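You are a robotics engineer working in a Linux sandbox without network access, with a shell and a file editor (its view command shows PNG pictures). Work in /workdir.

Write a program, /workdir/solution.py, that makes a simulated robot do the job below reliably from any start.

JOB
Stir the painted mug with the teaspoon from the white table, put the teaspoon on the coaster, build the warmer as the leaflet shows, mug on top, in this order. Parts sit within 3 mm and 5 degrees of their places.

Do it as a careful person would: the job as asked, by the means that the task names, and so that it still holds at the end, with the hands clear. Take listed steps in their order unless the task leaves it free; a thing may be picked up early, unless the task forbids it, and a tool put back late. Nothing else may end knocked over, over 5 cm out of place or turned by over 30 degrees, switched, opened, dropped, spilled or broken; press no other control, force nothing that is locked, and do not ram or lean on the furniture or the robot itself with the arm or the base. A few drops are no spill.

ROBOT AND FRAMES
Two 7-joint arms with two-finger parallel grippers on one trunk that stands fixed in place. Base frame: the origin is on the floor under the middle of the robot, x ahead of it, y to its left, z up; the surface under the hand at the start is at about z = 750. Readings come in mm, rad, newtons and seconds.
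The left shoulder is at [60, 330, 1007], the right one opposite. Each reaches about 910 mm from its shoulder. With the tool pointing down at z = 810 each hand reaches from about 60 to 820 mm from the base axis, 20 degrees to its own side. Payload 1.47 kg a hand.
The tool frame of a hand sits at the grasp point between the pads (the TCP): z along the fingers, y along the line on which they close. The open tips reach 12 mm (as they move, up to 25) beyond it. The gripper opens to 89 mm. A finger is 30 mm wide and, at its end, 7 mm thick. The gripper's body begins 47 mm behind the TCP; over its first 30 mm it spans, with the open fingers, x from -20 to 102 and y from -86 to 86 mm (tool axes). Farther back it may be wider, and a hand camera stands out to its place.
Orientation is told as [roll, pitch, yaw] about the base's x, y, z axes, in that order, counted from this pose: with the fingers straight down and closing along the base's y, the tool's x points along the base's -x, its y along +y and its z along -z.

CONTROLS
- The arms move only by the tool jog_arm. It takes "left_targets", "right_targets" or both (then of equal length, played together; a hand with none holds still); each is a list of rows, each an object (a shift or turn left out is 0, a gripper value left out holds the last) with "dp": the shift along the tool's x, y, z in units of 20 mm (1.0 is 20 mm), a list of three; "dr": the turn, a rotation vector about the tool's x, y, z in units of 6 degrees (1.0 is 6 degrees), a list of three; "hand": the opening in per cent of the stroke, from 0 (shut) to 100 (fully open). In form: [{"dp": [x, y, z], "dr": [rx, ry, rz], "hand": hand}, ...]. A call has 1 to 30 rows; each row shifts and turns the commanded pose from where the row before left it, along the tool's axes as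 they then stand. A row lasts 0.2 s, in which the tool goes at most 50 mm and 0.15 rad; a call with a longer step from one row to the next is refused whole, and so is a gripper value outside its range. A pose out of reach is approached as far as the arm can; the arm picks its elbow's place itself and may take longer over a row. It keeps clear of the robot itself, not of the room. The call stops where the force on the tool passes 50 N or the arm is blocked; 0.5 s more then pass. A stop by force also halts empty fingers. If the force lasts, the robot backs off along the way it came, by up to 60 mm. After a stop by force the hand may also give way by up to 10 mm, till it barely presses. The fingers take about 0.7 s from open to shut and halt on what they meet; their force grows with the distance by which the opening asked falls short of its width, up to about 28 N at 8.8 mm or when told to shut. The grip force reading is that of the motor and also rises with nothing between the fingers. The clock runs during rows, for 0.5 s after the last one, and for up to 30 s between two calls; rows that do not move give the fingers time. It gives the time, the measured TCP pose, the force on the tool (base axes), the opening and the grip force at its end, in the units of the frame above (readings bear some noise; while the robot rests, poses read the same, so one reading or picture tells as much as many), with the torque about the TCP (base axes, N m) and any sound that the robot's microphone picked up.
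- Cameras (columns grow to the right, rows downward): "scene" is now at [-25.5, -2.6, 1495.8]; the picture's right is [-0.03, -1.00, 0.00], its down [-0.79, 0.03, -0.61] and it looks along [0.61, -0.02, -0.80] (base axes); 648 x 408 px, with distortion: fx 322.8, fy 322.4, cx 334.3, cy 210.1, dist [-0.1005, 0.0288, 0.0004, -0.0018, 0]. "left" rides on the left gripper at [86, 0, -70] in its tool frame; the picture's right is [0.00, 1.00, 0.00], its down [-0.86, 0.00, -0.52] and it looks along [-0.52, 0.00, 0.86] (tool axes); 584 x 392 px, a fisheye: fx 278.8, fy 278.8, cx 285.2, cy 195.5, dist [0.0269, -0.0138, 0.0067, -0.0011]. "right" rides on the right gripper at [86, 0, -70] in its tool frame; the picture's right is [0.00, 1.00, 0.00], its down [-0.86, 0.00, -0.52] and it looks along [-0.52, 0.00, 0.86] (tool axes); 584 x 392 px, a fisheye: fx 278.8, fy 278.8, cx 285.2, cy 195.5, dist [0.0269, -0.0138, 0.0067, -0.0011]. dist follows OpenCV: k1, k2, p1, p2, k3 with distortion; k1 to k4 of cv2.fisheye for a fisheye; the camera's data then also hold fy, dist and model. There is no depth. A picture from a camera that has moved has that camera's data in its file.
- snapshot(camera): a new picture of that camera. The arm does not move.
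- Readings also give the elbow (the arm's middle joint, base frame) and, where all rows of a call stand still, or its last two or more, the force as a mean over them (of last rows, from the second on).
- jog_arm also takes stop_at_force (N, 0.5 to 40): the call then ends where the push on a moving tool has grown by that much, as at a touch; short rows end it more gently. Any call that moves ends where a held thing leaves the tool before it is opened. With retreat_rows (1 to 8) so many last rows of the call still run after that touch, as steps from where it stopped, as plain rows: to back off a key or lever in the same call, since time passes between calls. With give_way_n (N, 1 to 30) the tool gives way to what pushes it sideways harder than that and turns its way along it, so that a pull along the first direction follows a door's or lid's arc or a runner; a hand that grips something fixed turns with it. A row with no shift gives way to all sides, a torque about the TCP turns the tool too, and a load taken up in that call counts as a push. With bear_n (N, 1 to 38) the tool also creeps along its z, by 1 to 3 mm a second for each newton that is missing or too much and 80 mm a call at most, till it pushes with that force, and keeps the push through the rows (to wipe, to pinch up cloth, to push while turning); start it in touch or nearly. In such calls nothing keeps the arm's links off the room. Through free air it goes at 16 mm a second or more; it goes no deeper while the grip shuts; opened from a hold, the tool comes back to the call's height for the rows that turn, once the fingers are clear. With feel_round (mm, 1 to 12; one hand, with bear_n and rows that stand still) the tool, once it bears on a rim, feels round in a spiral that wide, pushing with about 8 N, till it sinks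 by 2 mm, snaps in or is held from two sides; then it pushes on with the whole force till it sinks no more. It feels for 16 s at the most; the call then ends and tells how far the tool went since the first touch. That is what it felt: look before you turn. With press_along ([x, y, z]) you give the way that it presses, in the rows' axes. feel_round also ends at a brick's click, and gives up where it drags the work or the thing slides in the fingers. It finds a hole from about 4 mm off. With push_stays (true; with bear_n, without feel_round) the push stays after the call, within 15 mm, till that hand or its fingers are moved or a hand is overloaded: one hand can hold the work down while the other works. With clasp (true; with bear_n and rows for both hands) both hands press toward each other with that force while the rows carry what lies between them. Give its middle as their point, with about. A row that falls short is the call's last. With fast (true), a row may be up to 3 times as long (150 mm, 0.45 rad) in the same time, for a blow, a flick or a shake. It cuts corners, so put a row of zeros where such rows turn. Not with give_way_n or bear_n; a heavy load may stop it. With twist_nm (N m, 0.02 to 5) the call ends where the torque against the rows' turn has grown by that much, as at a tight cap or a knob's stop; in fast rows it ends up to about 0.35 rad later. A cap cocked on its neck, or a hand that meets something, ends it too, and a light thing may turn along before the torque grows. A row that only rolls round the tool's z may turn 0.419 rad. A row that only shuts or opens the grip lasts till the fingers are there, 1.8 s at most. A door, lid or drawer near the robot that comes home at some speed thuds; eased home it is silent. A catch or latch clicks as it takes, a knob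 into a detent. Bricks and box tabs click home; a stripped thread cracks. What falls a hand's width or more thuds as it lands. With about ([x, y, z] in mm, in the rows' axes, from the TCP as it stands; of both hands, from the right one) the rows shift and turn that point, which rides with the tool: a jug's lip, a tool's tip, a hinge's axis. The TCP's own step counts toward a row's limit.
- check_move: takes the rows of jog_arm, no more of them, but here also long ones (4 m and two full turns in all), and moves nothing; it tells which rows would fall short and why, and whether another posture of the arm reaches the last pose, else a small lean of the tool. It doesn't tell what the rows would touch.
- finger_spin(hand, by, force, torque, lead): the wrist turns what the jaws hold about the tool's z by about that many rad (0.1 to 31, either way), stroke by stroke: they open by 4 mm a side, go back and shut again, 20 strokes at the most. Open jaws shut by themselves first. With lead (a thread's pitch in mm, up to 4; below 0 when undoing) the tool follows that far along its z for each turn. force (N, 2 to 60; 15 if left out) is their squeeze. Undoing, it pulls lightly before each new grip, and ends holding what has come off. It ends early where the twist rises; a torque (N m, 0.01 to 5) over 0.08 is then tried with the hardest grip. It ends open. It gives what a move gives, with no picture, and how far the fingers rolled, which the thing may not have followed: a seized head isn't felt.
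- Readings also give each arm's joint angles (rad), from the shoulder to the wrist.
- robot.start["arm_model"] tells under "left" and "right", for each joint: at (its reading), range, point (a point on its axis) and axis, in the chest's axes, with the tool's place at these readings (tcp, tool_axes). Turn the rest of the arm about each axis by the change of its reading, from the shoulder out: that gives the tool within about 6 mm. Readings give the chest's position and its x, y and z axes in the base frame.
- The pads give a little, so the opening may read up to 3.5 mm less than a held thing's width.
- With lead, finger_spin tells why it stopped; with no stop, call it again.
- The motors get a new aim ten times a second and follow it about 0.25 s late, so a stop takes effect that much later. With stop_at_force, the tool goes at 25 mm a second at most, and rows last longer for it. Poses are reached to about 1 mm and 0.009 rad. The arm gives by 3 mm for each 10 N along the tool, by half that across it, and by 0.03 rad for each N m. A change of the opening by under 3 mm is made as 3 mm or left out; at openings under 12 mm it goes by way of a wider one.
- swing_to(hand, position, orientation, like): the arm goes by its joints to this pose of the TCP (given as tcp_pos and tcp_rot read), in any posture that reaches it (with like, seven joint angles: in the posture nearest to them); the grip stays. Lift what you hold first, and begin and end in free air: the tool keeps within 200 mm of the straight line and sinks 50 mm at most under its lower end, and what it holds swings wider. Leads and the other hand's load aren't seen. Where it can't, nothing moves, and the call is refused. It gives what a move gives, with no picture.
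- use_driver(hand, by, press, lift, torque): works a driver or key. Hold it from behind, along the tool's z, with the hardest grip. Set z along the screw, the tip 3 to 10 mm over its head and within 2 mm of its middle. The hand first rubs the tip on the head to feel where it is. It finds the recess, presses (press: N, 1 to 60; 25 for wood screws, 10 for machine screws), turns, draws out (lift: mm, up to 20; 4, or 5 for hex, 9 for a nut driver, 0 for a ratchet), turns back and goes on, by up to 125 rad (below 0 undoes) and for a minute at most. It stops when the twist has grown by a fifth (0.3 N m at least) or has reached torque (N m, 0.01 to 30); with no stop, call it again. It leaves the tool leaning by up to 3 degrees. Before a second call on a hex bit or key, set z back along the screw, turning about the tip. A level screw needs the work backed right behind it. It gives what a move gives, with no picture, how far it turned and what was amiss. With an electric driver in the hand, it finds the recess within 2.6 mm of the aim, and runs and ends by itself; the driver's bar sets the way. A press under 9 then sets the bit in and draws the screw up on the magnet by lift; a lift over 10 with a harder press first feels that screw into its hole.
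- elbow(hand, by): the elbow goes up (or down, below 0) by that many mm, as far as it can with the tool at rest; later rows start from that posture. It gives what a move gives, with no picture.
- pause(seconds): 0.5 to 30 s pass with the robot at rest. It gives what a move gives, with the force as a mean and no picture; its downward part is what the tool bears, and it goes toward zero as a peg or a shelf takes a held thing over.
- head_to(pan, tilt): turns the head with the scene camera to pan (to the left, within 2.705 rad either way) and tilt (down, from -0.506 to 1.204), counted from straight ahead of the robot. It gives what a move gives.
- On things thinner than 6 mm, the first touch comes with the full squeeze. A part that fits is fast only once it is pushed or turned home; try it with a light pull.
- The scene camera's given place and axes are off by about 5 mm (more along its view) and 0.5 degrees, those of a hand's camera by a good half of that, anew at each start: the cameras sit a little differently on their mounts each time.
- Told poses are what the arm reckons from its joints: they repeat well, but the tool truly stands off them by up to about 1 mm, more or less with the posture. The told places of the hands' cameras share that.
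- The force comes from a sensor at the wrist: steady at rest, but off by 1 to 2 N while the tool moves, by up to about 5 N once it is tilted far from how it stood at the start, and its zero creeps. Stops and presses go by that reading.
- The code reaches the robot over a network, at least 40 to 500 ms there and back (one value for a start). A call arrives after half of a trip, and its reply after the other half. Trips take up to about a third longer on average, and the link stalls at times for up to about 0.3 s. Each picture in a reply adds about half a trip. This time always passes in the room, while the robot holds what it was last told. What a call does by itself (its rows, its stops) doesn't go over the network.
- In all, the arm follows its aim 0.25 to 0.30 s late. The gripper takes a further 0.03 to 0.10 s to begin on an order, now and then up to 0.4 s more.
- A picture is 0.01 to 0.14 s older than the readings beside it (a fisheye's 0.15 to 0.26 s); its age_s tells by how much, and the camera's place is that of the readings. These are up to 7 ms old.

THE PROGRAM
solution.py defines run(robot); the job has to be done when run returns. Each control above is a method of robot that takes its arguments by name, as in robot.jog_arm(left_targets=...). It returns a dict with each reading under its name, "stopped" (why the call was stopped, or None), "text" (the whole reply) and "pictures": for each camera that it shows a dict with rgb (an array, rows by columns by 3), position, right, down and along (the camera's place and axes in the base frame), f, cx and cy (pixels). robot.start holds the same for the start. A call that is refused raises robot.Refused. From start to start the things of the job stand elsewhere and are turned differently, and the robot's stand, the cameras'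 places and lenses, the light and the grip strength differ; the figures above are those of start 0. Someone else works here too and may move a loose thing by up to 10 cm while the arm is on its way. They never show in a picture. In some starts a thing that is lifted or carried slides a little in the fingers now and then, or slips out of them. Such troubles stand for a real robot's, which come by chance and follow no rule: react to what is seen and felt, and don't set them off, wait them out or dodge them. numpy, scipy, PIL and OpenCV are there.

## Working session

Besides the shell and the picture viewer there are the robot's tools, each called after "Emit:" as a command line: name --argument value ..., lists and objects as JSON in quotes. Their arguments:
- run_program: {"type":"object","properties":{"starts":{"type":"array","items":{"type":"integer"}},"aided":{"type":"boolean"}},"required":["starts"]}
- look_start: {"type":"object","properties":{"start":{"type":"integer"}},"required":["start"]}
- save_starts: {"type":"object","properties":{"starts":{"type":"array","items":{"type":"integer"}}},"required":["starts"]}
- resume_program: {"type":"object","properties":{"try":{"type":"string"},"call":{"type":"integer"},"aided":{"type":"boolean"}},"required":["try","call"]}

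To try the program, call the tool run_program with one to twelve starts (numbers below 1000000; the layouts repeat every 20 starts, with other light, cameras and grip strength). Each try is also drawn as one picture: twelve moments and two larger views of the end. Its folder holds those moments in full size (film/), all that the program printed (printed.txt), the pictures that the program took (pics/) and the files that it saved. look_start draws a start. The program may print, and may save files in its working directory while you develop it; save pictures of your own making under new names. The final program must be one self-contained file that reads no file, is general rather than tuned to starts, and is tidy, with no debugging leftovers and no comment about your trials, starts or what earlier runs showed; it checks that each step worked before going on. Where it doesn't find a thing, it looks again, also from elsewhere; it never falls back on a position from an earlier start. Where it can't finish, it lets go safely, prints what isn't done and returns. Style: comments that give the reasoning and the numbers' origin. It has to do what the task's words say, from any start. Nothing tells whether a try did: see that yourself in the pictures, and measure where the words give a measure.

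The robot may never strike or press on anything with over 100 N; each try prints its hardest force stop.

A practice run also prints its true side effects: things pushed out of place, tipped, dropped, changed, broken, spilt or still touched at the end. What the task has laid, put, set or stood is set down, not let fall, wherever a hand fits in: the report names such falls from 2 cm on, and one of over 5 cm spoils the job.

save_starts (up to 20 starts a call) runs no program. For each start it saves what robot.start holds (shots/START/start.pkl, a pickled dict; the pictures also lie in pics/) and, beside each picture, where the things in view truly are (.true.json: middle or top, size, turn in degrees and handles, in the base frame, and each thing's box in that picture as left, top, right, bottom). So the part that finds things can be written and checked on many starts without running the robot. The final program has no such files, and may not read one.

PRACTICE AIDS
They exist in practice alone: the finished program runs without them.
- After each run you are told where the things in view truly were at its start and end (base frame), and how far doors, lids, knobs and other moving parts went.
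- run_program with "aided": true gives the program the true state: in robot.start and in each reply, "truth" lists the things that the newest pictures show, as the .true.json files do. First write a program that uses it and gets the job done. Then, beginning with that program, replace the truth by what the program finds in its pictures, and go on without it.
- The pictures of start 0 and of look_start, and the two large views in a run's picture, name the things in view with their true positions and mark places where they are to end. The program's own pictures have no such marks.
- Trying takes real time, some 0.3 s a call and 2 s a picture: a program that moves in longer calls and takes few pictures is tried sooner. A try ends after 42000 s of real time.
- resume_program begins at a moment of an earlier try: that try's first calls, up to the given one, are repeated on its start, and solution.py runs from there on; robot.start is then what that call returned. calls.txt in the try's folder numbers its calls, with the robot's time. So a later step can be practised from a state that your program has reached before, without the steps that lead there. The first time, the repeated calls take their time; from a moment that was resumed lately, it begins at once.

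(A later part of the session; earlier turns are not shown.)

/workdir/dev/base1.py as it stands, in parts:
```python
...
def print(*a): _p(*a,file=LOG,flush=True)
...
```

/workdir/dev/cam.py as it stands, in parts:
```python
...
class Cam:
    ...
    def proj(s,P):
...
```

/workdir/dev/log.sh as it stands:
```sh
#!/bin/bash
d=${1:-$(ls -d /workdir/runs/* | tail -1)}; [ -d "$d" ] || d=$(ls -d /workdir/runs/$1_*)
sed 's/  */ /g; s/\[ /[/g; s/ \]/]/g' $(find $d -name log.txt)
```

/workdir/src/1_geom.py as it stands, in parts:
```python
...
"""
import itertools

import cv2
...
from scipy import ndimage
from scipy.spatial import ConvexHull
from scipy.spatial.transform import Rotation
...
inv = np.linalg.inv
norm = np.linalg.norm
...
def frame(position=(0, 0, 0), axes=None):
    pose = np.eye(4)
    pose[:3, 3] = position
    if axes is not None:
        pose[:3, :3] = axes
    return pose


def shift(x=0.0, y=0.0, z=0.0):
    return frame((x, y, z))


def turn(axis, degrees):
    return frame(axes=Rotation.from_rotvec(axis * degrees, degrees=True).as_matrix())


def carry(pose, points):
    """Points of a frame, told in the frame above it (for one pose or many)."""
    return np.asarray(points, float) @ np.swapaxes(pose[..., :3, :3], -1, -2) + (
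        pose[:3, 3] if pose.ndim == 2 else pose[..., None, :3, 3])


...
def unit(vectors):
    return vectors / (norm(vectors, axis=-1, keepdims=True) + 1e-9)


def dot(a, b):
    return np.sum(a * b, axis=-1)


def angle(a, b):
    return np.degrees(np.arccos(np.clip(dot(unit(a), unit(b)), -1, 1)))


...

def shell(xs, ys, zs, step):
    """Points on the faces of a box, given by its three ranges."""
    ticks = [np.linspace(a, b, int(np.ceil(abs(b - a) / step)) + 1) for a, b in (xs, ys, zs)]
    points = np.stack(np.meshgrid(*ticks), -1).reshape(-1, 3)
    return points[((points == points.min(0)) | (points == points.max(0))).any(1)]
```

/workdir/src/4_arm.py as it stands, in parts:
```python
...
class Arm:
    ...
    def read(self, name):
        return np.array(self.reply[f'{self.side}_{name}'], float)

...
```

Emit:
resume_program --try "010_start11" --call 45

```text
start 11: the program ran to its end; ended at 84 s after 6 calls; force stops 0; side effects: teaspoon is still touched; picture: runs/011_start11/film.png
truly, at the start (base frame, mm): teaspoon middle [640.0, -106.0, 757.0], turned -179.0 degrees; painted mug middle [675.0, 134.0, 801.0], turned -72.0 degrees; coaster middle [594.0, -228.0, 753.0], turned 162.0 degrees; warmer base middle [645.0, -15.0, 759.0], turned -90.0 degrees; warmer leg middle [592.0, 347.0, 793.0], turned -90.0 degrees; warmer leg middle [632.0, 347.0, 793.0], turned -90.0 degrees; warmer leg middle [592.0, 311.0, 793.0], turned -90.0 degrees; warmer leg middle [632.0, 311.0, 793.0], turned -90.0 degrees; tea light middle [591.0, 239.0, 767.0], turned -13.0 degrees; warmer grate middle [725.0, 305.0, 775.0], turned -90.0 degrees
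truly, at the end (base frame, mm): teaspoon middle [677.0, 149.0, 1074.0], turned 167.0 degrees; painted mug middle [675.0, 134.0, 801.0], turned -72.0 degrees; coaster middle [594.0, -228.0, 753.0], turned 162.0 degrees; warmer base middle [645.0, -15.0, 759.0], turned -90.0 degrees; warmer leg middle [592.0, 347.0, 793.0], turned -90.0 degrees; warmer leg middle [632.0, 347.0, 793.0], turned -90.0 degrees; warmer leg middle [592.0, 311.0, 793.0], turned -90.0 degrees; warmer leg middle [632.0, 311.0, 793.0], turned -90.0 degrees; tea light middle [591.0, 239.0, 767.0], turned -13.0 degrees; warmer grate middle [725.0, 305.0, 775.0], turned -90.0 degrees; warmer board middle [680.0, 305.0, 762.0], turned -90.0 degrees; small dish middle [825.0, 190.0, 763.0], turned -90.0 degrees; lid middle [785.0, 425.0, 849.0], turned -75.0 degrees; syrup bottle flip lid middle [1025.0, 270.0, 921.0], turned to -0.0 degrees (shut 0.0, open 150.0); warmer leaflet middle [900.0, -90.0, 883.0], turned -90.0 degrees; carob jar middle [785.0, 425.0, 801.0], turned -75.0 degrees
truly, parts that move: kitchen scale tare button slides from 0 (shut) to 2 (open) mm: -0 at the start, -0 to -0 on the way, -0 at the end; syrup bottle flip lid turns from 0 (shut) to 150 (open) degrees: -0 at the start, -0 to -0 on the way, -0 at the end
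start [663.6 152.6 979.7] [ 74.  54. -38.  73. -68.  46. -63.] [ 161.   -87.1 1146.9] 79.2 [0.8]
168.12612377848558 [ 1.  -0.2 -0.2]
26 every row is in reach 0.6075448989868164
26 every row is in reach 0.43707871437072754
[  0.7   0.8   0.9   1.    1.3   2.2   3.5 351.1 350.4 319.8   2.2   2.7 356.6 351.9   2.5   1.3   0.5   0.1   0.    0.    0.    0.    0.    0.    0.    0. ]
elbow [663.3 152.6 980.2] [ 61.  49. -15.  72. -85.  56. -61.] [ 192.9 -113.1 1162.1] 81.5 [0.8]
t_joint angles: [1.073, 0.853, -0.262, 1.26, -1.482, 0.986, -1.063]
right_elbow: [192.9, -113.1, 1162.1]
right hand out of reach, approached as far as the arm can: row 1
chest position: [-0.0, 0.0, 1007.0]
chest axes: [[1.0, 0.0, 0.0], [0.0, 1.0, 0.0], [0.0, 0.0, 1.0]]
head pan, tilt: [0.105, 0.822]
every row is in reach
up [ 663.8  152.5 1100.8] [ 60.  41. -14.  67. -80.  58. -75.] [ 186.1 -135.1 1193.1] 84.0 [0.9]
REF it found no way there; nothing moved
```

```bash
cd /workdir
cat > dev/data.py <<'E'
import pickle,glob,os,cv2,numpy as np
NAMES={'teaspoon':'teaspoon','mug':'painted mug','coaster':'coaster','base':'warmer base','board':'warmer board','tea light':'tea light','leg':'warmer leg','grate':'warmer grate'}
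def runs(pat=('009_*','010_*')): return [d for p in pat for d in sorted(glob.glob('/workdir/runs/'+p))]
def shots(d):
    sh=pickle.load(open(d+'/shots.pkl','rb'))
    fs=[f for f in sorted(glob.glob(d+'/pics/*.png')) if 'scene' not in f and '/000_' not in f]
    for s,f in zip(sh,fs): s['file']=f; s['name']=d.split('/')[-1].replace('start','')+'/'+os.path.basename(f)[:5]
    return sh[:len(fs)]
def pic(s): return dict(s['pic'],rgb=cv2.imread(s['file'])[...,::-1].copy())
def tile(ims,cols,out='/workdir/view/a.png'):
    H=max(i.shape[0] for i in ims);W=max(i.shape[1] for i in ims)
    ims=[cv2.copyMakeBorder(i,0,H-i.shape[0],0,W-i.shape[1],0) for i in ims]
    while len(ims)%cols: ims.append(np.zeros_like(ims[0]))
    cv2.imwrite(out,np.vstack([np.hstack(ims[i:i+cols]) for i in range(0,len(ims),cols)])[...,::-1])
def label(im,t): im=np.ascontiguousarray(im); cv2.putText(im,t,(2,11),0,.38,(255,255,0),1); return im
E
python3 - <<'E'
import sys; sys.path.insert(0,'/workdir/dev')
from data import *; from cam import Cam
exec(open('/workdir/src/1_geom.py').read())
np.set_printoptions(precision=4,suppress=True,linewidth=200)
M=[];K=[]
for n in range(20):
    st=pickle.load(open(f'/workdir/shots/{n}/start.pkl','rb'))
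    for side in('left','right'):
        p=st['pictures'][side]; T=frame(st[side+'_tcp_pos'],Rotation.from_euler('xyz',st[side+'_tcp_rot']).as_matrix()@np.diag([-1,1,-1.]))
        C=inv(T)@frame(p['position'],np.array([p['right'],p['down'],p['along']]).T); M.append([*C[:3,3],*C[:3,2],*C[:3,0]]); K.append([p['f'],p['fy'],p['cx'],p['cy'],*p['dist'],*p['rgb'].shape[:2]])
print(np.mean(M,0),np.std(M,0),np.min(K,0),np.max(K,0),sep='\n')
ims=[]
for d in runs():
    for s in shots(d):
        if s['tag']=='hover tea light':
            t=[t for t in s['truth'] if t['name']=='tea light']
            if t:
                c=Cam(s['file'][:-4]); u=c.proj(t[0]['centre']); ims.append(label(cv2.resize(cv2.getRectSubPix(c.rgb,(120,120),tuple(map(float,u))),None,fx=2,fy=2,interpolation=cv2.INTER_CUBIC),s['name']+' t%d'%t[0]['tilt']))
for d in runs():
    sh=[s for s in shots(d) if s['load'] and s['load'][0]=='leg' and s['tag'] in('over','gripped')]
    for s in (sh[-2:] if '19' in d else sh[1:2]):
        ims.append(label(cv2.resize(pic(s)['rgb'][205:325,225:345],None,fx=2,fy=2,interpolation=cv2.INTER_CUBIC),s['name']+s['tag']))
tile(ims,6)
E
```

```text
[ 86.2449   0.1128 -70.4141  -0.517   -0.0003   0.856   -0.0002   1.       0.0002]
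[0.2472 0.3159 0.6776 0.0007 0.001  0.0005 0.0009 0.     0.0012]
[278.8    278.8    285.2    195.5      0.0269  -0.0138   0.0067  -0.0011 392.     584.    ]
[278.8    278.8    285.2    195.5      0.0269  -0.0138   0.0067  -0.0011 392.     584.    ]
```

View /workdir/view/a.png

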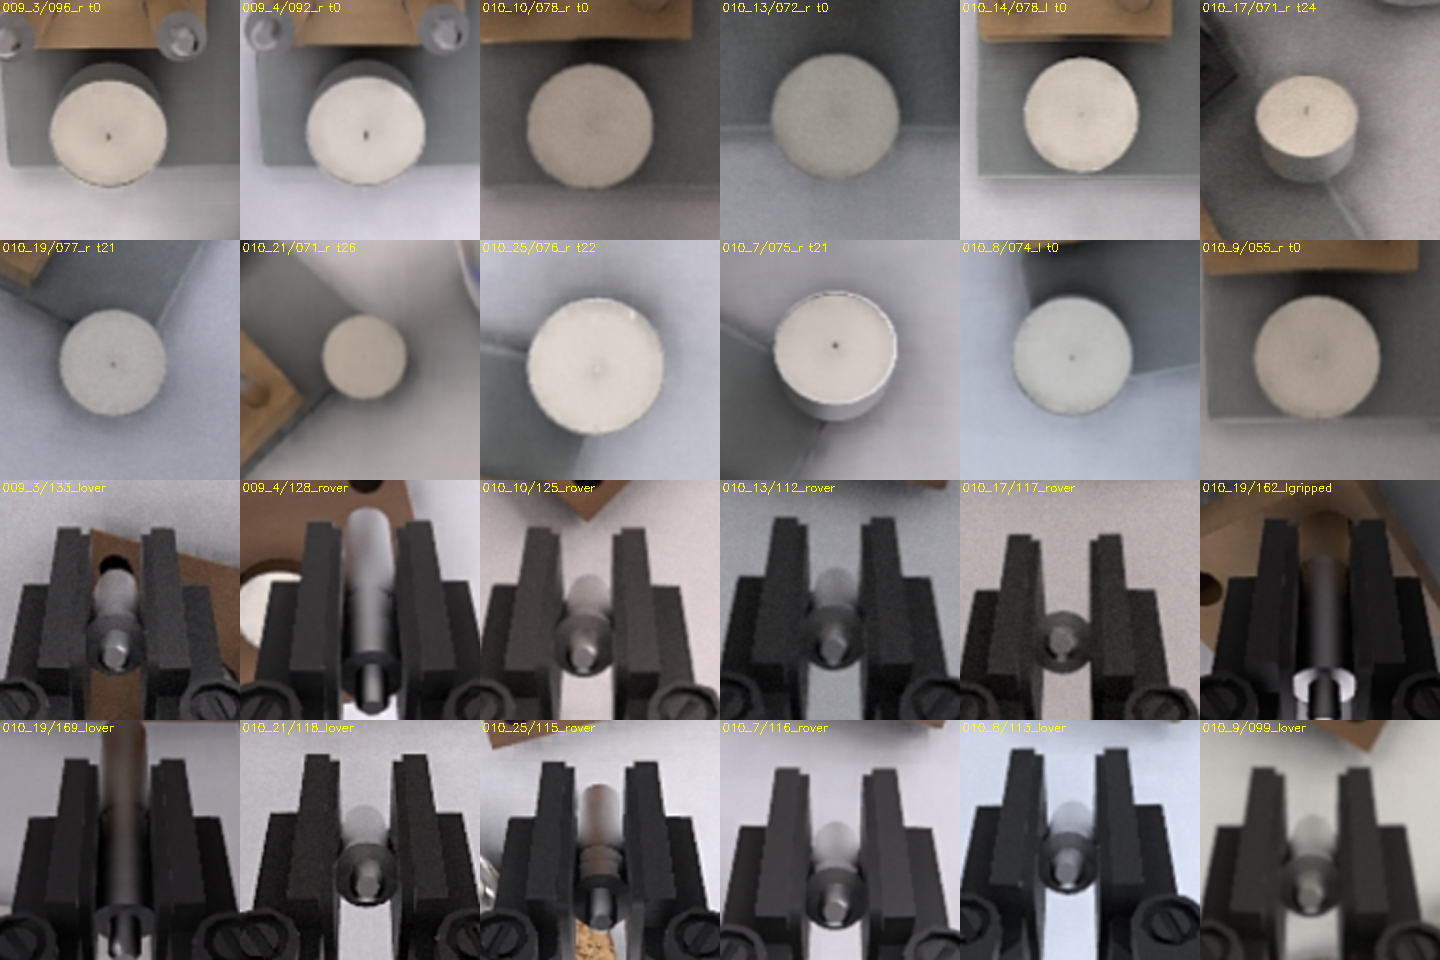

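```bash
cd /workdir && mkdir -p old && cp src/* old/ && cat > src/2_things.py <<'E'


# -------------------------------------------------------------------- shapes

def corner(a, b):
    """Signed distance from a right-angled corner, given those from its sides."""
    return np.hypot(np.maximum(a, 0), np.maximum(b, 0)) + np.minimum(np.maximum(a, b), 0)


def spokes(count):
    around = np.arange(count) * 2 * np.pi / count
    return np.outer(np.cos(around), X) + np.outer(np.sin(around), Y)


class Box:
    """A block, given by its ranges along x, y and z."""

    def __init__(self, xs, ys, zs):
        ranges = np.array([xs, ys, zs], float)
        self.middle, self.half = ranges.mean(1), np.ptp(ranges, axis=1) / 2

    def girth(self, step):
        """Points round it at half its height, and the normals there."""
        points, normals = [], []
        for out, along in ((X, Y), (-X, Y), (Y, X), (-Y, X)):
            for part in np.linspace(-1, 1, int(2 * self.half @ along / step) + 2):
                points.append(self.middle + (out + part * along) * self.half)
                normals.append(out)
        return np.array(points), np.array(normals)

    def skin(self, step):
        levels = np.linspace(-1, 1, int(2 * self.half[2] / step) + 2) * self.half[2]
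        ring = np.vstack([self.girth(step)[0], self.middle])
        return np.unique(np.vstack([ring + level * Z for level in levels]), axis=0)

    def beside(self, own):
        return corner(abs(own[..., 0]) - self.half[0], abs(own[..., 1]) - self.half[1])

    def distance(self, points):
        own = points - self.middle
        return corner(self.beside(own), abs(own[..., 2]) - self.half[2])

    def blocks(self, starts, ways, margin):
        """Which of the straight ways lead through it."""
        own, half = starts - self.middle, self.half + margin
        ends = (np.array([-half, half])[:, None] - own) / (ways + 1e-9)
        enter, leave = np.maximum(ends.min(0).max(1), 0), np.minimum(ends.max(0).min(1), 1)
        nearest = np.clip(-dot(own[:, :2], ways[:, :2]) / (dot(ways[:, :2], ways[:, :2]) + 1e-9), enter, leave)
        return (enter < leave) & (self.beside(own + nearest[:, None] * ways) < margin + 0.01)


class Disc(Box):
    """An upright cylinder."""

    def __init__(self, radius, zs, x=0.0, y=0.0):
        super().__init__((x - radius, x + radius), (y - radius, y + radius), zs)

    def girth(self, step):
        normals = spokes(max(12, int(2 * np.pi * self.half[0] / step)))
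        return self.middle + self.half[0] * normals, normals

    def beside(self, own):
        return np.hypot(own[..., 0], own[..., 1]) - self.half[0]


# An edge is a function of the eye's place. It gives points on the edge and, for
# each, the way out of the shape, at right angles to the line of sight.

def outwards(points, tangents, normals, eye):
    across = unit(np.cross(tangents, points - eye))
    return points, across * np.sign(dot(across, normals))[:, None]


def rim(shape, step=2.0):
    """The edge round a shape's top face."""
    points, normals = shape.girth(step)
    return lambda eye: outwards(points + shape.half * Z, np.cross(Z, normals), normals, eye)


def outline(shape, step=3.0):
    """The edges between a face that the eye sees and one that it doesn't."""
    ring, normals = shape.girth(step)
    edges = [(point + end * shape.half, normal, end) for point, normal in zip(ring, normals) for end in (Z, -Z)]
    if not isinstance(shape, Disc):
        edges += [(shape.middle + (a + b) * shape.half + level * Z, a, b) for a in (X, -X) for b in (Y, -Y)
                  for level in np.arange(step / 2 - shape.half[2], shape.half[2], step)]
    points, one, other = map(np.array, zip(*edges))

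    def seen_from(eye):
        on = dot(one, eye - points) * dot(other, eye - points) < 0
        return outwards(points[on], np.cross(one, other)[on], (one + other)[on], eye)
    return seen_from


def tube(stations, step=2.0):
    """Both sides of a round rod through stations (x, y, z, radius)."""
    stations = np.array(stations, float)
    run = np.append(0, np.cumsum(norm(np.diff(stations[:, :3], axis=0), axis=1)))
    rod = np.array([np.interp(np.arange(step / 2, run[-1], step), run, column) for column in stations.T]).T

    def seen_from(eye):
        across = unit(np.cross(np.gradient(rod[:, :3], axis=0), rod[:, :3] - eye))
        return np.vstack([rod[:, :3] + side * rod[:, 3:] * across for side in (1, -1)]), np.vstack([across, -across])
    return seen_from


def loop(half, step=2.0):
    """A smooth closed edge, given by points of its half with y >= 0, from +x to -x."""
    half = np.array(half, float)
    corners = np.vstack([half, half[-2::-1] * (1, -1, 1)])
    run = np.append(0, np.cumsum(norm(np.diff(corners, axis=0), axis=1)))
    curve, at = CubicSpline(run, corners, bc_type='periodic'), np.arange(0, run[-1], step)
    return lambda eye: outwards(curve(at), curve(at, 1), np.cross(curve(at, 1), Z), eye)


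# -------------------------------------------------------------------- things
# Sizes were measured in rectified close-ups. A thing's frame has its origin in
# the middle of its underside, z up; x points to the spoon's bowl, to the mug's
# handle, along the grate's tabs, and on the board from the rack to the grate.

SOCKETS = [(43, 43), (43, -43), (-43, -43), (-43, 43)]      # also the grate's holes
VENTS = [(0, 0), (20, 0), (-20, 0), (0, 20), (0, -20)]
RACK_HOLES = [(-88, 6), (-88, 42), (-48, 6), (-48, 42)]
BASE_TOP, BASE_FLOOR = 18.0, 4.0    # the pocket and the sockets are equally deep
BOARD_TOP, RACK_TOP, RAIL_TOP = 8.0, 24.0, 16.0
LEG_SHOULDER, LEG_TOP = 62.0, 70.0
PLATE = 3.0                         # the grate's thickness
COASTER_TOP = 6.0
MUG_RIM, MUG_FLOOR, MUG_RADIUS = 103.0, 7.0, 40.5
BOWL = np.array([47.0, 0.0, 6.0])   # middle of the spoon's bowl, 23 mm behind its tip

SOLIDS = {
    'teaspoon': [Box((-70, 26), (-4, 4), (0, 12)), Box((26, 70), (-13, 13), (0, 14))],
    'mug': [Disc(MUG_RADIUS, (0, MUG_RIM)), Box((38, 78), (-7, 7), (25, 97))],
    'coaster': [Disc(50, (0, COASTER_TOP))],
    'base': [Box((-56, 56), (-56, 56), (0, BASE_TOP))],
    'board': [Box((-105, 105), (-60, 60), (0, BOARD_TOP)), Box((-101, -35), (-7, 55), (BOARD_TOP, RACK_TOP))],
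    'tea light': [Disc(19, (0, 16))],
    'leg': [Disc(6, (0, LEG_SHOULDER)), Disc(2.5, (LEG_SHOULDER, LEG_TOP))],
    'grate': [Box((-55, 55), (-55, 55), (0, PLATE))] + [Box((-30, 30), (52 * y, 55 * y), (0, 19)) for y in (1, -1)],
}

# How the inside of an edge differs from its outside: weights for red, green and
# blue. Polished metal and through holes may look darker or lighter.
DARK, EITHER = (-0.3, -0.4, -0.3), None
WARM, BLUE, CREAM = (1, 0, -1), (-1, 0, 1), (2.5, 1, -1.5)

EDGES = {
    'teaspoon': [(tube([(-67, 0, 1.5, 4), (-45, 0, 3.5, 4.2), (-20, 0, 7, 3.4), (10, 0, 11, 2), (24, 0, 11, 2.3)]), EITHER),
                 (loop([(70, 0, 13), (64, 8, 12), (45, 14.3, 10), (31, 9.5, 9), (26, 0, 9)]), EITHER)],
    'mug': [(tube([(*(39 * spoke[:2]), 101.5, 1.7) for spoke in spokes(90)], 3), BLUE)],
    'coaster': [(outline(SOLIDS['coaster'][0]), WARM)],
    'base': [(outline(SOLIDS['base'][0]), DARK), (rim(Disc(19.75, (0, BASE_TOP)), 3), DARK)]
            + [(rim(Disc(6.3, (0, BASE_TOP), *socket), 1.5), DARK) for socket in SOCKETS],
    'board': [(outline(SOLIDS['board'][0], 5), DARK), (outline(SOLIDS['board'][1], 2), WARM)],
    'tea light': [(rim(SOLIDS['tea light'][0], 1.5), CREAM)],
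    'leg': [(tube([(0, 0, 1, 6), (0, 0, LEG_SHOULDER, 6)]), EITHER), (outline(SOLIDS['leg'][0], 1.5), EITHER),
            (tube([(0, 0, LEG_SHOULDER, 2.5), (0, 0, LEG_TOP, 2.5)], 1), EITHER)],
    'grate': [(outline(solid), DARK) for solid in SOLIDS['grate']]
             + [(rim(Disc(4, (0, PLATE / 2), *hole)), EITHER) for hole in SOCKETS]
             + [(rim(Disc(4.5, (0, PLATE / 2), *hole)), EITHER) for hole in VENTS],
}


class Thing:
    """A thing and where it is believed to be. It rides along with its parent:
    the board or base it sits in, or the hand that holds it."""

    def __init__(self, kind, pose=None, parent=None, solids=None):
        self.kind, self.local, self.parent = kind, pose, parent
        self.solids, self.edges = solids or SOLIDS[kind], EDGES.get(kind)

    @property
    def pose(self):
        return self.local if self.parent is None else self.parent.pose @ self.local

    @pose.setter
    def pose(self, pose):
        self.local = pose if self.parent is None else inv(self.parent.pose) @ pose

    @property
    def place(self):
        return self.pose[:3, 3]

    @functools.cached_property
    def skin(self):
        """Points on its surface, in its own frame."""
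        return np.vstack([solid.skin(20) for solid in self.solids])

    def ride_on(self, parent):
        pose = self.pose
        self.parent = parent
        self.pose = pose

    def distance(self, points):
        """How far points of the base frame are from it (below 0: inside)."""
        own = carry(inv(self.pose), points)
        return np.min([solid.distance(own) for solid in self.solids], axis=0)

    def hides(self, points, eye, margin):
        own = carry(inv(self.pose), np.vstack([eye, points]))
        return np.any([solid.blocks(own[1:], own[0] - own[1:], margin) for solid in self.solids], axis=0)


# ---------------------------------------------------------------------- hand

STROKE = 89.0


def tip_reach(opening):
    """How far the tips stand beyond the TCP (felt against the table)."""
    return np.interp(opening, [0, 25, 40, 60, 81, 89], [25, 25.2, 24.4, 21.7, 15.5, 12.7])


def fingers(opening):
    half, tip = opening / 2, tip_reach(opening)
    return [Box((-15, 15), (side * half, side * (half + thick)), (tip - 50, tip - short))
            for thick, short in ((7, 0), (14, 15)) for side in (1, -1)]


def knuckles(opening):
    """The links from the fingers to the gripper's body, and that body's front."""
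    half, root = opening / 2, tip_reach(opening) - 42
    return [Box((-19, 19), (side * inner, side * outer), (-62, reach)) for side in (1, -1)
            for inner, outer, reach in ((half + 5, half + 24, root), (half + 15, 53 + 0.36 * opening, root - 20))
            ] + [Box((-34, 34), (-50, 50), (-150, -75)), Box((-21, 21), (-50, 50), (-75, -47))]


@functools.lru_cache
def finger_points(opening):
    return np.vstack([part.skin(13) for part in fingers(opening)])


@functools.lru_cache
def body_points(opening):
    """The hand behind its fingers, as measured in the other hand's pictures."""
    back, camera = Box((-56, -36), (-25, 25), (-118, -72)), Box((78, 108), (-13, 13), (-92, -62))
    return np.vstack([part.skin(35) for part in knuckles(opening) + [back, camera, Disc(48, (-280, -180))]])
E
cat > src/3_vision.py <<'E'


# -------------------------------------------------------------------- seeing

class Sight:
    """What a hand's camera can see with the tool at some pose."""

    def __init__(self, arm, tool):
        self.arm, self.tool, self.lens = arm, tool, arm.lens
        self.told = tool @ arm.camera
        self.opening = float(arm.read('width'))
        self.screens = [Thing('hand', tool, solids=fingers(self.opening) + knuckles(self.opening))]
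        self.load = arm.load
        if arm.load is not None:
            self.screens.append(Thing(arm.load.kind, tool @ arm.load.local))

    @property
    def pose(self):
        return self.told @ self.arm.mount_error

    def project(self, points):
        """Pixels (column, row) of points, by OpenCV's fisheye model."""
        own, lens = carry(inv(self.pose), points), self.lens
        off_axis = np.hypot(own[..., 0], own[..., 1]) + 1e-9
        theta = np.minimum(np.arctan2(off_axis, own[..., 2]), 1.5)
        radius = theta * np.polyval([*lens['dist'][::-1], 1], theta ** 2)
        return own[..., :2] * (radius / off_axis)[..., None] * (lens['f'], lens['fy']) + (lens['cx'], lens['cy'])

    def sees(self, points, things=(), owner=None):
        """Which points are in the picture (it is black from 61 degrees off the
        axis on), and not behind the hand, its load or the things."""
        eye, pixels = self.pose[:3, 3], self.project(points)
        seen = ((pixels > 3) & (pixels + 4 < self.lens['rgb'].shape[1::-1])).all(1)
        seen &= angle(points - eye, self.pose[:3, 2]) < 59
        screens = self.screens[:1] if owner is self.load else self.screens
        for thing in screens + [thing for thing in things if thing not in (owner, self.load)]:
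            seen &= ~thing.hides(points, eye, 1.0)
        return seen

    def edges(self, thing, things=()):
        """The visible points of a thing's edges, with their ways out, their colour
        weights (0 for either contrast), and the share of all points they make."""
        eye = carry(inv(thing.pose), self.pose[:3, 3])
        parts = [edge(eye) for edge, _ in thing.edges]
        own, out = (np.vstack(column) for column in zip(*parts))
        weights = np.repeat([contrast or (0, 0, 0) for _, contrast in thing.edges], [len(p) for p, _ in parts], axis=0)
        points = carry(thing.pose, own)
        seen = self.sees(points, things, thing)
        return points[seen], out[seen] @ thing.pose[:3, :3].T, weights[seen], seen.mean()


class View(Sight):
    """A picture. Its colours are told as parts of the white table's colour, which
    takes out the light and the camera's colour cast."""

    def __init__(self, arm, picture):
        super().__init__(arm, arm.pose)
        self.told = camera_pose(picture)
        rgb = cv2.GaussianBlur(picture['rgb'].astype(np.float32), (0, 0), 0.7)
        few = rgb[::4, ::4].reshape(-1, 3)
        low, high = np.percentile(few[:, 1], [55, 85])      # the table fills most of a picture
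        self.rgb = rgb / np.median(few[(few[:, 1] >= low) & (few[:, 1] <= high)], axis=0)

    def colours(self, pixels):
        return cv2.remap(self.rgb, pixels.astype(np.float32), None, cv2.INTER_CUBIC, borderMode=cv2.BORDER_REPLICATE)

    def evidence(self, thing, things, offsets):
        """For each visible edge point: its place, its way out in pixels per mm, and
        how strong an edge of the right kind lies at each offset along that way."""
        points, out, weights, _ = self.edges(thing, things)
        if not len(points):
            return points, out, np.zeros((0, len(offsets)))
        size = norm(points - self.pose[:3, 3], axis=1)[:, None] / self.lens['f']
        colours = self.colours(self.project(points[:, None] + offsets[:, None] * (size * out)[:, None]))
        slope = np.gradient(colours, offsets, axis=1) / (colours.mean(2, keepdims=True) + 0.25)
        strength = np.where(weights.any(1)[:, None], -dot(slope, weights[:, None]), abs(slope.mean(2)))
        return points, out / size, np.maximum(strength, 0) / FAINT_EDGE


FAINT_EDGE = 0.025      # change of brightness per pixel; about twice what grain makes


def camera_pose(picture):
    axes = np.transpose([picture['right'], picture['down'], picture['along']])
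    return frame(picture['position'], Rotation.from_matrix(axes).as_matrix())


def fit(thing, views, things, spread, pivot=None):
    """Move a thing until its edges lie on those in the pictures.

    `spread` tells how far off it may be along and about the axes of `pivot` (by
    default its own frame). Returns how well the edges are borne out, 0 to 1."""
    start, spread = thing.pose, np.array(spread, float)
    pivot = start if pivot is None else pivot
    moved = np.zeros(6)     # in units of the spread
    for first in (True, False, False):
        offsets = np.arange(-40, 40.1, 1.0) if first else np.arange(-6, 6.1, 0.5)
        points, out, strength = map(np.vstack, zip(*(view.evidence(thing, things, offsets) for view in views)))
        if len(points) < 12:
            return 0.0
        out = out @ pivot[:3, :3]
        lever = np.hstack([out, np.radians(np.cross(carry(inv(pivot), points), out))]) * spread
        step = np.zeros(6)
        if first:
            # Many moves are tried at once, lest the nearest edge is taken for the right one.
            trials = np.random.default_rng(0).normal(size=(1500, 6)) * np.linspace(0, 1.6, 1500)[:, None]
            near = ndimage.gaussian_filter1d(ndimage.maximum_filter1d(strength / (1 + strength), 3), 1)
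            at = np.clip(np.rint(trials @ lever.T + 40).astype(int), 0, 80)
            step = trials[np.argmax(near[np.arange(len(near)), at].mean(1) - 0.003 * dot(trials, trials))]
        for blur in np.linspace(2.5 if first else 1.5, 1, 8):
            now = lever @ step
            pull = strength ** 3 * np.exp(-0.5 * ((offsets - now[:, None]) / blur) ** 2) + 1e-12
            miss = pull @ offsets / pull.sum(1) - now
            trust = pull.max(1) / (1 + pull.max(1)) / (1 + (miss / blur) ** 4)
            weighted = lever.T * trust
            step = step + np.linalg.solve(weighted @ lever + np.eye(6), weighted @ miss - moved - step)
        moved += step
        change = moved * spread
        thing.pose = pivot @ frame(change[:3]) @ turn(change[3:], 1) @ inv(pivot) @ start
    return trust.mean()
E
python3 - <<'E'
p='/workdir/src/1_geom.py'; s=open(p).read()
s=s[:s.index("\n\ndef shell(")]
s=s.replace("import itertools\n","import functools\nimport itertools\n").replace("from scipy.spatial import","from scipy.interpolate import CubicSpline\nfrom scipy.spatial import")
open(p,'w').write(s)
E
cat > dev/vt.py <<'E'
# offline vision test helpers
import sys,time; sys.path.insert(0,'/workdir/dev')
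from data import *
for _f in('1_geom','2_things','3_vision'): exec(compile(open(f'/workdir/src/{_f}.py').read(),_f,'exec'))
np.set_printoptions(precision=2,suppress=True,linewidth=200)
class FakeArm:
    def __init__(s): s.mount_error=np.eye(4); s.load=None
    def read(s,n): return s.width
    def view(s,sh,load=None):
        p=pic(sh); s.lens=p; s.pose=sh['tool']; s.width=sh['width']; s.camera=inv(s.pose)@camera_pose(p); s.load=load
        v=View(s,p); v.raw=p['rgb']; v.name=sh['name']; return v
def true_pose(kind,t):
    c=np.array(t['centre']);yaw=t['yaw']+(90 if kind in('grate','board') else 0)
    return frame(c-Z*t['size'][2]/2)@turn(Z,yaw)@shift(-18.5 if kind=='mug' else 0)
def true_things(sh):
    out=[]
    for k,n in NAMES.items():
        for t in sh['truth']:
            if t['name']==n: th=Thing(k,true_pose(k,t)); th.tilt=t['tilt']; th.centre=np.array(t['centre']); out.append(th)
    load=None
    if sh['load']:
        load=Thing(sh['load'][0],sh['load'][1].copy()); P=sh['tool']@load.local
        c=[t for t in out if t.kind==load.kind]
        if c: out.remove(min(c,key=lambda t:norm(t.place-P[:3,3])))
    return out,load
def draw(v,things,others=(),size=360,zoom=None,text=''):
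    U=[v.project(v.edges(t,others)[0]) for t in things]; u=np.vstack(U)
    if len(u)==0: u=np.array([[100,100.],[400,300]])
    c=(u.min(0)+u.max(0))/2; z=zoom or size/(np.ptp(u,axis=0).max()*1.15+16)
    M=np.array([[z,0,size/2-z*c[0]],[0,z,size/2-z*c[1]]]); im=cv2.warpAffine(np.clip(v.rgb**.8*200,0,255).astype(np.uint8),M,(size,size),flags=cv2.INTER_CUBIC)
    for p in u@M[:,:2].T+M[:,2]: cv2.circle(im,tuple(np.rint(p*16).astype(int)),10,(0,255,0),-1,cv2.LINE_AA,4)
    return label(im,v.name+' '+text)
def vec(P): return np.r_[P[:3,3],Rotation.from_matrix(P[:3,:3]).as_rotvec(degrees=True)]
E
python3 - <<'E'
exec(open('/workdir/dev/vt.py').read())
d=runs()[2]; sh=shots(d); a=FakeArm(); v=a.view(sh[4])
im=cv2.resize(np.clip(v.rgb**.5*255,0,255).astype(np.uint8)[230:392,40:220],None,fx=5,fy=5,interpolation=cv2.INTER_CUBIC); im0=im.copy()
for b,col in((Box((-15,15),(-44.45,-51.45),(-25,12.7)),(0,255,0)),):
    p,_=outline(b,2)(a.camera[:3,3]); u=(v.project(carry(v.tool,p))-(40,230)+.5)*5-.5
    for q in u: cv2.circle(im,tuple(np.rint(q).astype(int)),1,col,-1)
ims=[im0,im]
for k in(4,7,25):
    v=a.view(sh[k]); g=np.stack(np.meshgrid(np.arange(-300,300,2.),np.arange(-500,500,2.),[100.]),-1).reshape(-1,3); P=carry(v.tool,g); P=P[v.sees(P)]; u=np.rint(v.project(P)).astype(int)
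    im=v.raw.copy(); im[u[:,1],u[:,0],1]=255; ims.append(im)
tile([im0,ims[1],np.vstack([i[200:] for i in ims[2:]])],3)
E
```

```text
(no output)
```

View /workdir/view/a.png

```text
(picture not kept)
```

```bash
cd /workdir && python3 - <<'E'
p='/workdir/src/2_things.py'; s=open(p).read()
s=s.replace('''def knuckles(opening):''','''def finger_edges(opening):
    """The edges of the open fingers that their own camera sees against the table."""
    runs = [((15, 7, -13), (15, 7, -1.5), Y), ((15, 2.5, 0), (15, 6, 0), Z),            # the finger's end
            ((11, 0, -1), (-11, 0, -1), -Y), ((-14, 0, -5), (-14, 0, -32), -Y)]         # its pad
    one = np.array([(point + (0, opening / 2, tip_reach(opening)), np.subtract(b, a), out)
                    for a, b, out in runs for point in np.linspace(a, b, 12)])
    return lambda eye: outwards(*np.vstack([one, one * (1, -1, 1)]).swapaxes(0, 1), eye)


def knuckles(opening):''')
s=s.replace("half, root = opening / 2, tip_reach(opening) - 42","half, root = opening / 2, tip_reach(opening) - 36")
s=s.replace("Box((-19, 19), (side * inner","Box((-15, 15), (side * inner").replace("root - 20))","root - 14))")
open(p,'w').write(s)
E
cat >> dev/vt.py <<'E'
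def calibrate(a,vs):
    """mount error from the open fingers"""
    f=Thing('hand',vs[0].tool.copy(),solids=fingers(89)); f.edges=[(finger_edges(vs[0].opening),DARK)]
    import copy
    same=[]
    for v in vs:
        c=copy.copy(v); c.told=vs[0].told; c.screens=[]; c.load=None; same.append(c)
    sc=fit(f,same,[],(2,2,3,.2,.2,.2),same[0].pose)
    a.mount_error=inv(vs[0].told)@vs[0].tool@inv(f.pose)@same[0].pose
    return sc,f,same
def load_run(d):
    sh=shots(d); arms={}
    for side in('left','right'):
        a=arms[side]=FakeArm(); calibrate(a,[a.view(s) for s in sh if s['side']==side and s['tag']=='survey'])
    return sh,arms
E
python3 - <<'E'
exec(open('/workdir/dev/vt.py').read())
M=[];R=[];C=[]
for d in runs():
    sh=shots(d)
    for side in('left','right'):
        a=FakeArm(); vs=[a.view(s) for s in sh if s['side']==side and s['tag']=='survey']
        C.append(np.mean([vec(inv(s['tool'])@camera_pose(s['pic'])) for s in sh if s['side']==side],0)); sd=np.std([vec(inv(s['tool'])@camera_pose(s['pic'])) for s in sh if s['side']==side],0)
        sc,f,same=calibrate(a,vs); f.pose=vs[0].tool; off=np.arange(-3,3.1,.25)
        st=np.mean([v.evidence(f,[],off)[2] for v in same],0)**3; r=(st@off/st.sum(1)).reshape(2,4,12).mean(2)
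        M.append(vec(a.mount_error)); R.append(r.ravel())
        if len(M)<5: print(d[-10:],side,round(sc,2),M[-1],vs[0].opening,R[-1],sd)
print(np.mean(M,0),np.std(M,0),np.mean(R,0),np.std(R,0),np.mean(C,0),np.std(C,0),sep='\n')
E
```

```text
009_start1 left 0.92 [ 0.21 -1.4  -0.1  -0.23  0.02 -0.16] 88.8 [ 0.86 -0.51  0.81  0.22  0.87 -0.41  0.68  0.2 ] [0.17 0.2  0.14 0.03 0.03 0.03]
009_start1 right 0.89 [-0.55 -0.41  8.86 -0.19 -0.06 -0.08] 88.8 [ 0.91 -0.53  0.87  0.08  0.8  -0.52  0.91  0.09] [0.28 0.14 0.2  0.07 0.05 0.04]
009_start2 left 0.96 [ 1.06 -1.57  5.77 -0.11  0.07 -0.02] 88.8 [ 0.65 -0.55  0.83 -0.01  0.59 -0.51  0.76 -0.01] [0.12 0.22 0.16 0.03 0.03 0.04]
009_start2 right 0.9 [ 3.51  1.71  5.06 -0.28  0.   -0.16] 88.8 [ 0.75 -0.46  0.74  0.23  0.99 -0.52  0.8   0.19] [0.15 0.17 0.21 0.03 0.02 0.02]
[ 0.42 -1.28  2.91 -0.16  0.03 -0.01]
[1.86 1.63 3.49 0.06 0.06 0.19]
[ 0.73 -0.47  0.78  0.07  0.7  -0.46  0.77  0.08]
[0.17 0.06 0.08 0.11 0.15 0.08 0.1  0.11]
[ 86.43  -0.1  -70.36 -24.41 -24.39  87.59]
[0.28 0.18 0.55 0.03 0.03 0.04]
```

```bash
cd /workdir
cat > /tmp/c1.py <<'E'
exec(open('/workdir/dev/vt.py').read())
# base fits in all views with a good sight of it
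rows=[];ims=[];t0=time.time()
for d in runs():
    sh,arms=load_run(d)
    for i,s in enumerate(sh):
        T,load=true_things(s); a=arms[s['side']]; v=None
        for th in T:
            if th.kind not in('base','coaster','grate','board') : continue
            v=v or a.view(s,load)
            if v.edges(th,T)[3]<.6: continue
            P0=th.pose.copy(); sc=fit(th,[v],T,(3,3,4,0.3,0.3,0 if th.kind=='coaster' else 1.5))
            rows.append(dict(run=d,i=i,side=s['side'],kind=th.kind,P0=P0,P=th.pose.copy(),cam=v.pose,tool=v.tool,sc=sc,tag=s['tag'],load=s['load'] and s['load'][0]))
            if len(rows)%90==7: ims.append(draw(v,[th],T,text='%.2f'%sc))
            th.pose=P0
pickle.dump(rows,open('/tmp/rows.pkl','wb')); print(len(rows),time.time()-t0); tile(ims[:15],5)
for k in('base','coaster','grate','board'):
    r=[x for x in rows if x['kind']==k]; e=np.array([x['P'][:3,3]-x['P0'][:3,3] for x in r]); print(k,len(r),e.mean(0),e.std(0),np.percentile([x['sc'] for x in r],[1,10,50]))
E
python3 /tmp/c1.py
```

```text
969 40.14631223678589
base 227 [ 1.34 -0.08 -4.68] [1.85 2.29 2.23] [0.8  0.85 0.94]
coaster 211 [ 0.79 -3.87 -6.88] [2.48 3.12 2.62] [0.9  0.95 0.98]
grate 343 [ 1.05 -0.19 -2.74] [1.86 2.74 2.81] [0.57 0.62 0.73]
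board 188 [ 0.55  0.49 -2.52] [1.5  1.68 2.1 ] [0.66 0.72 0.84]
```

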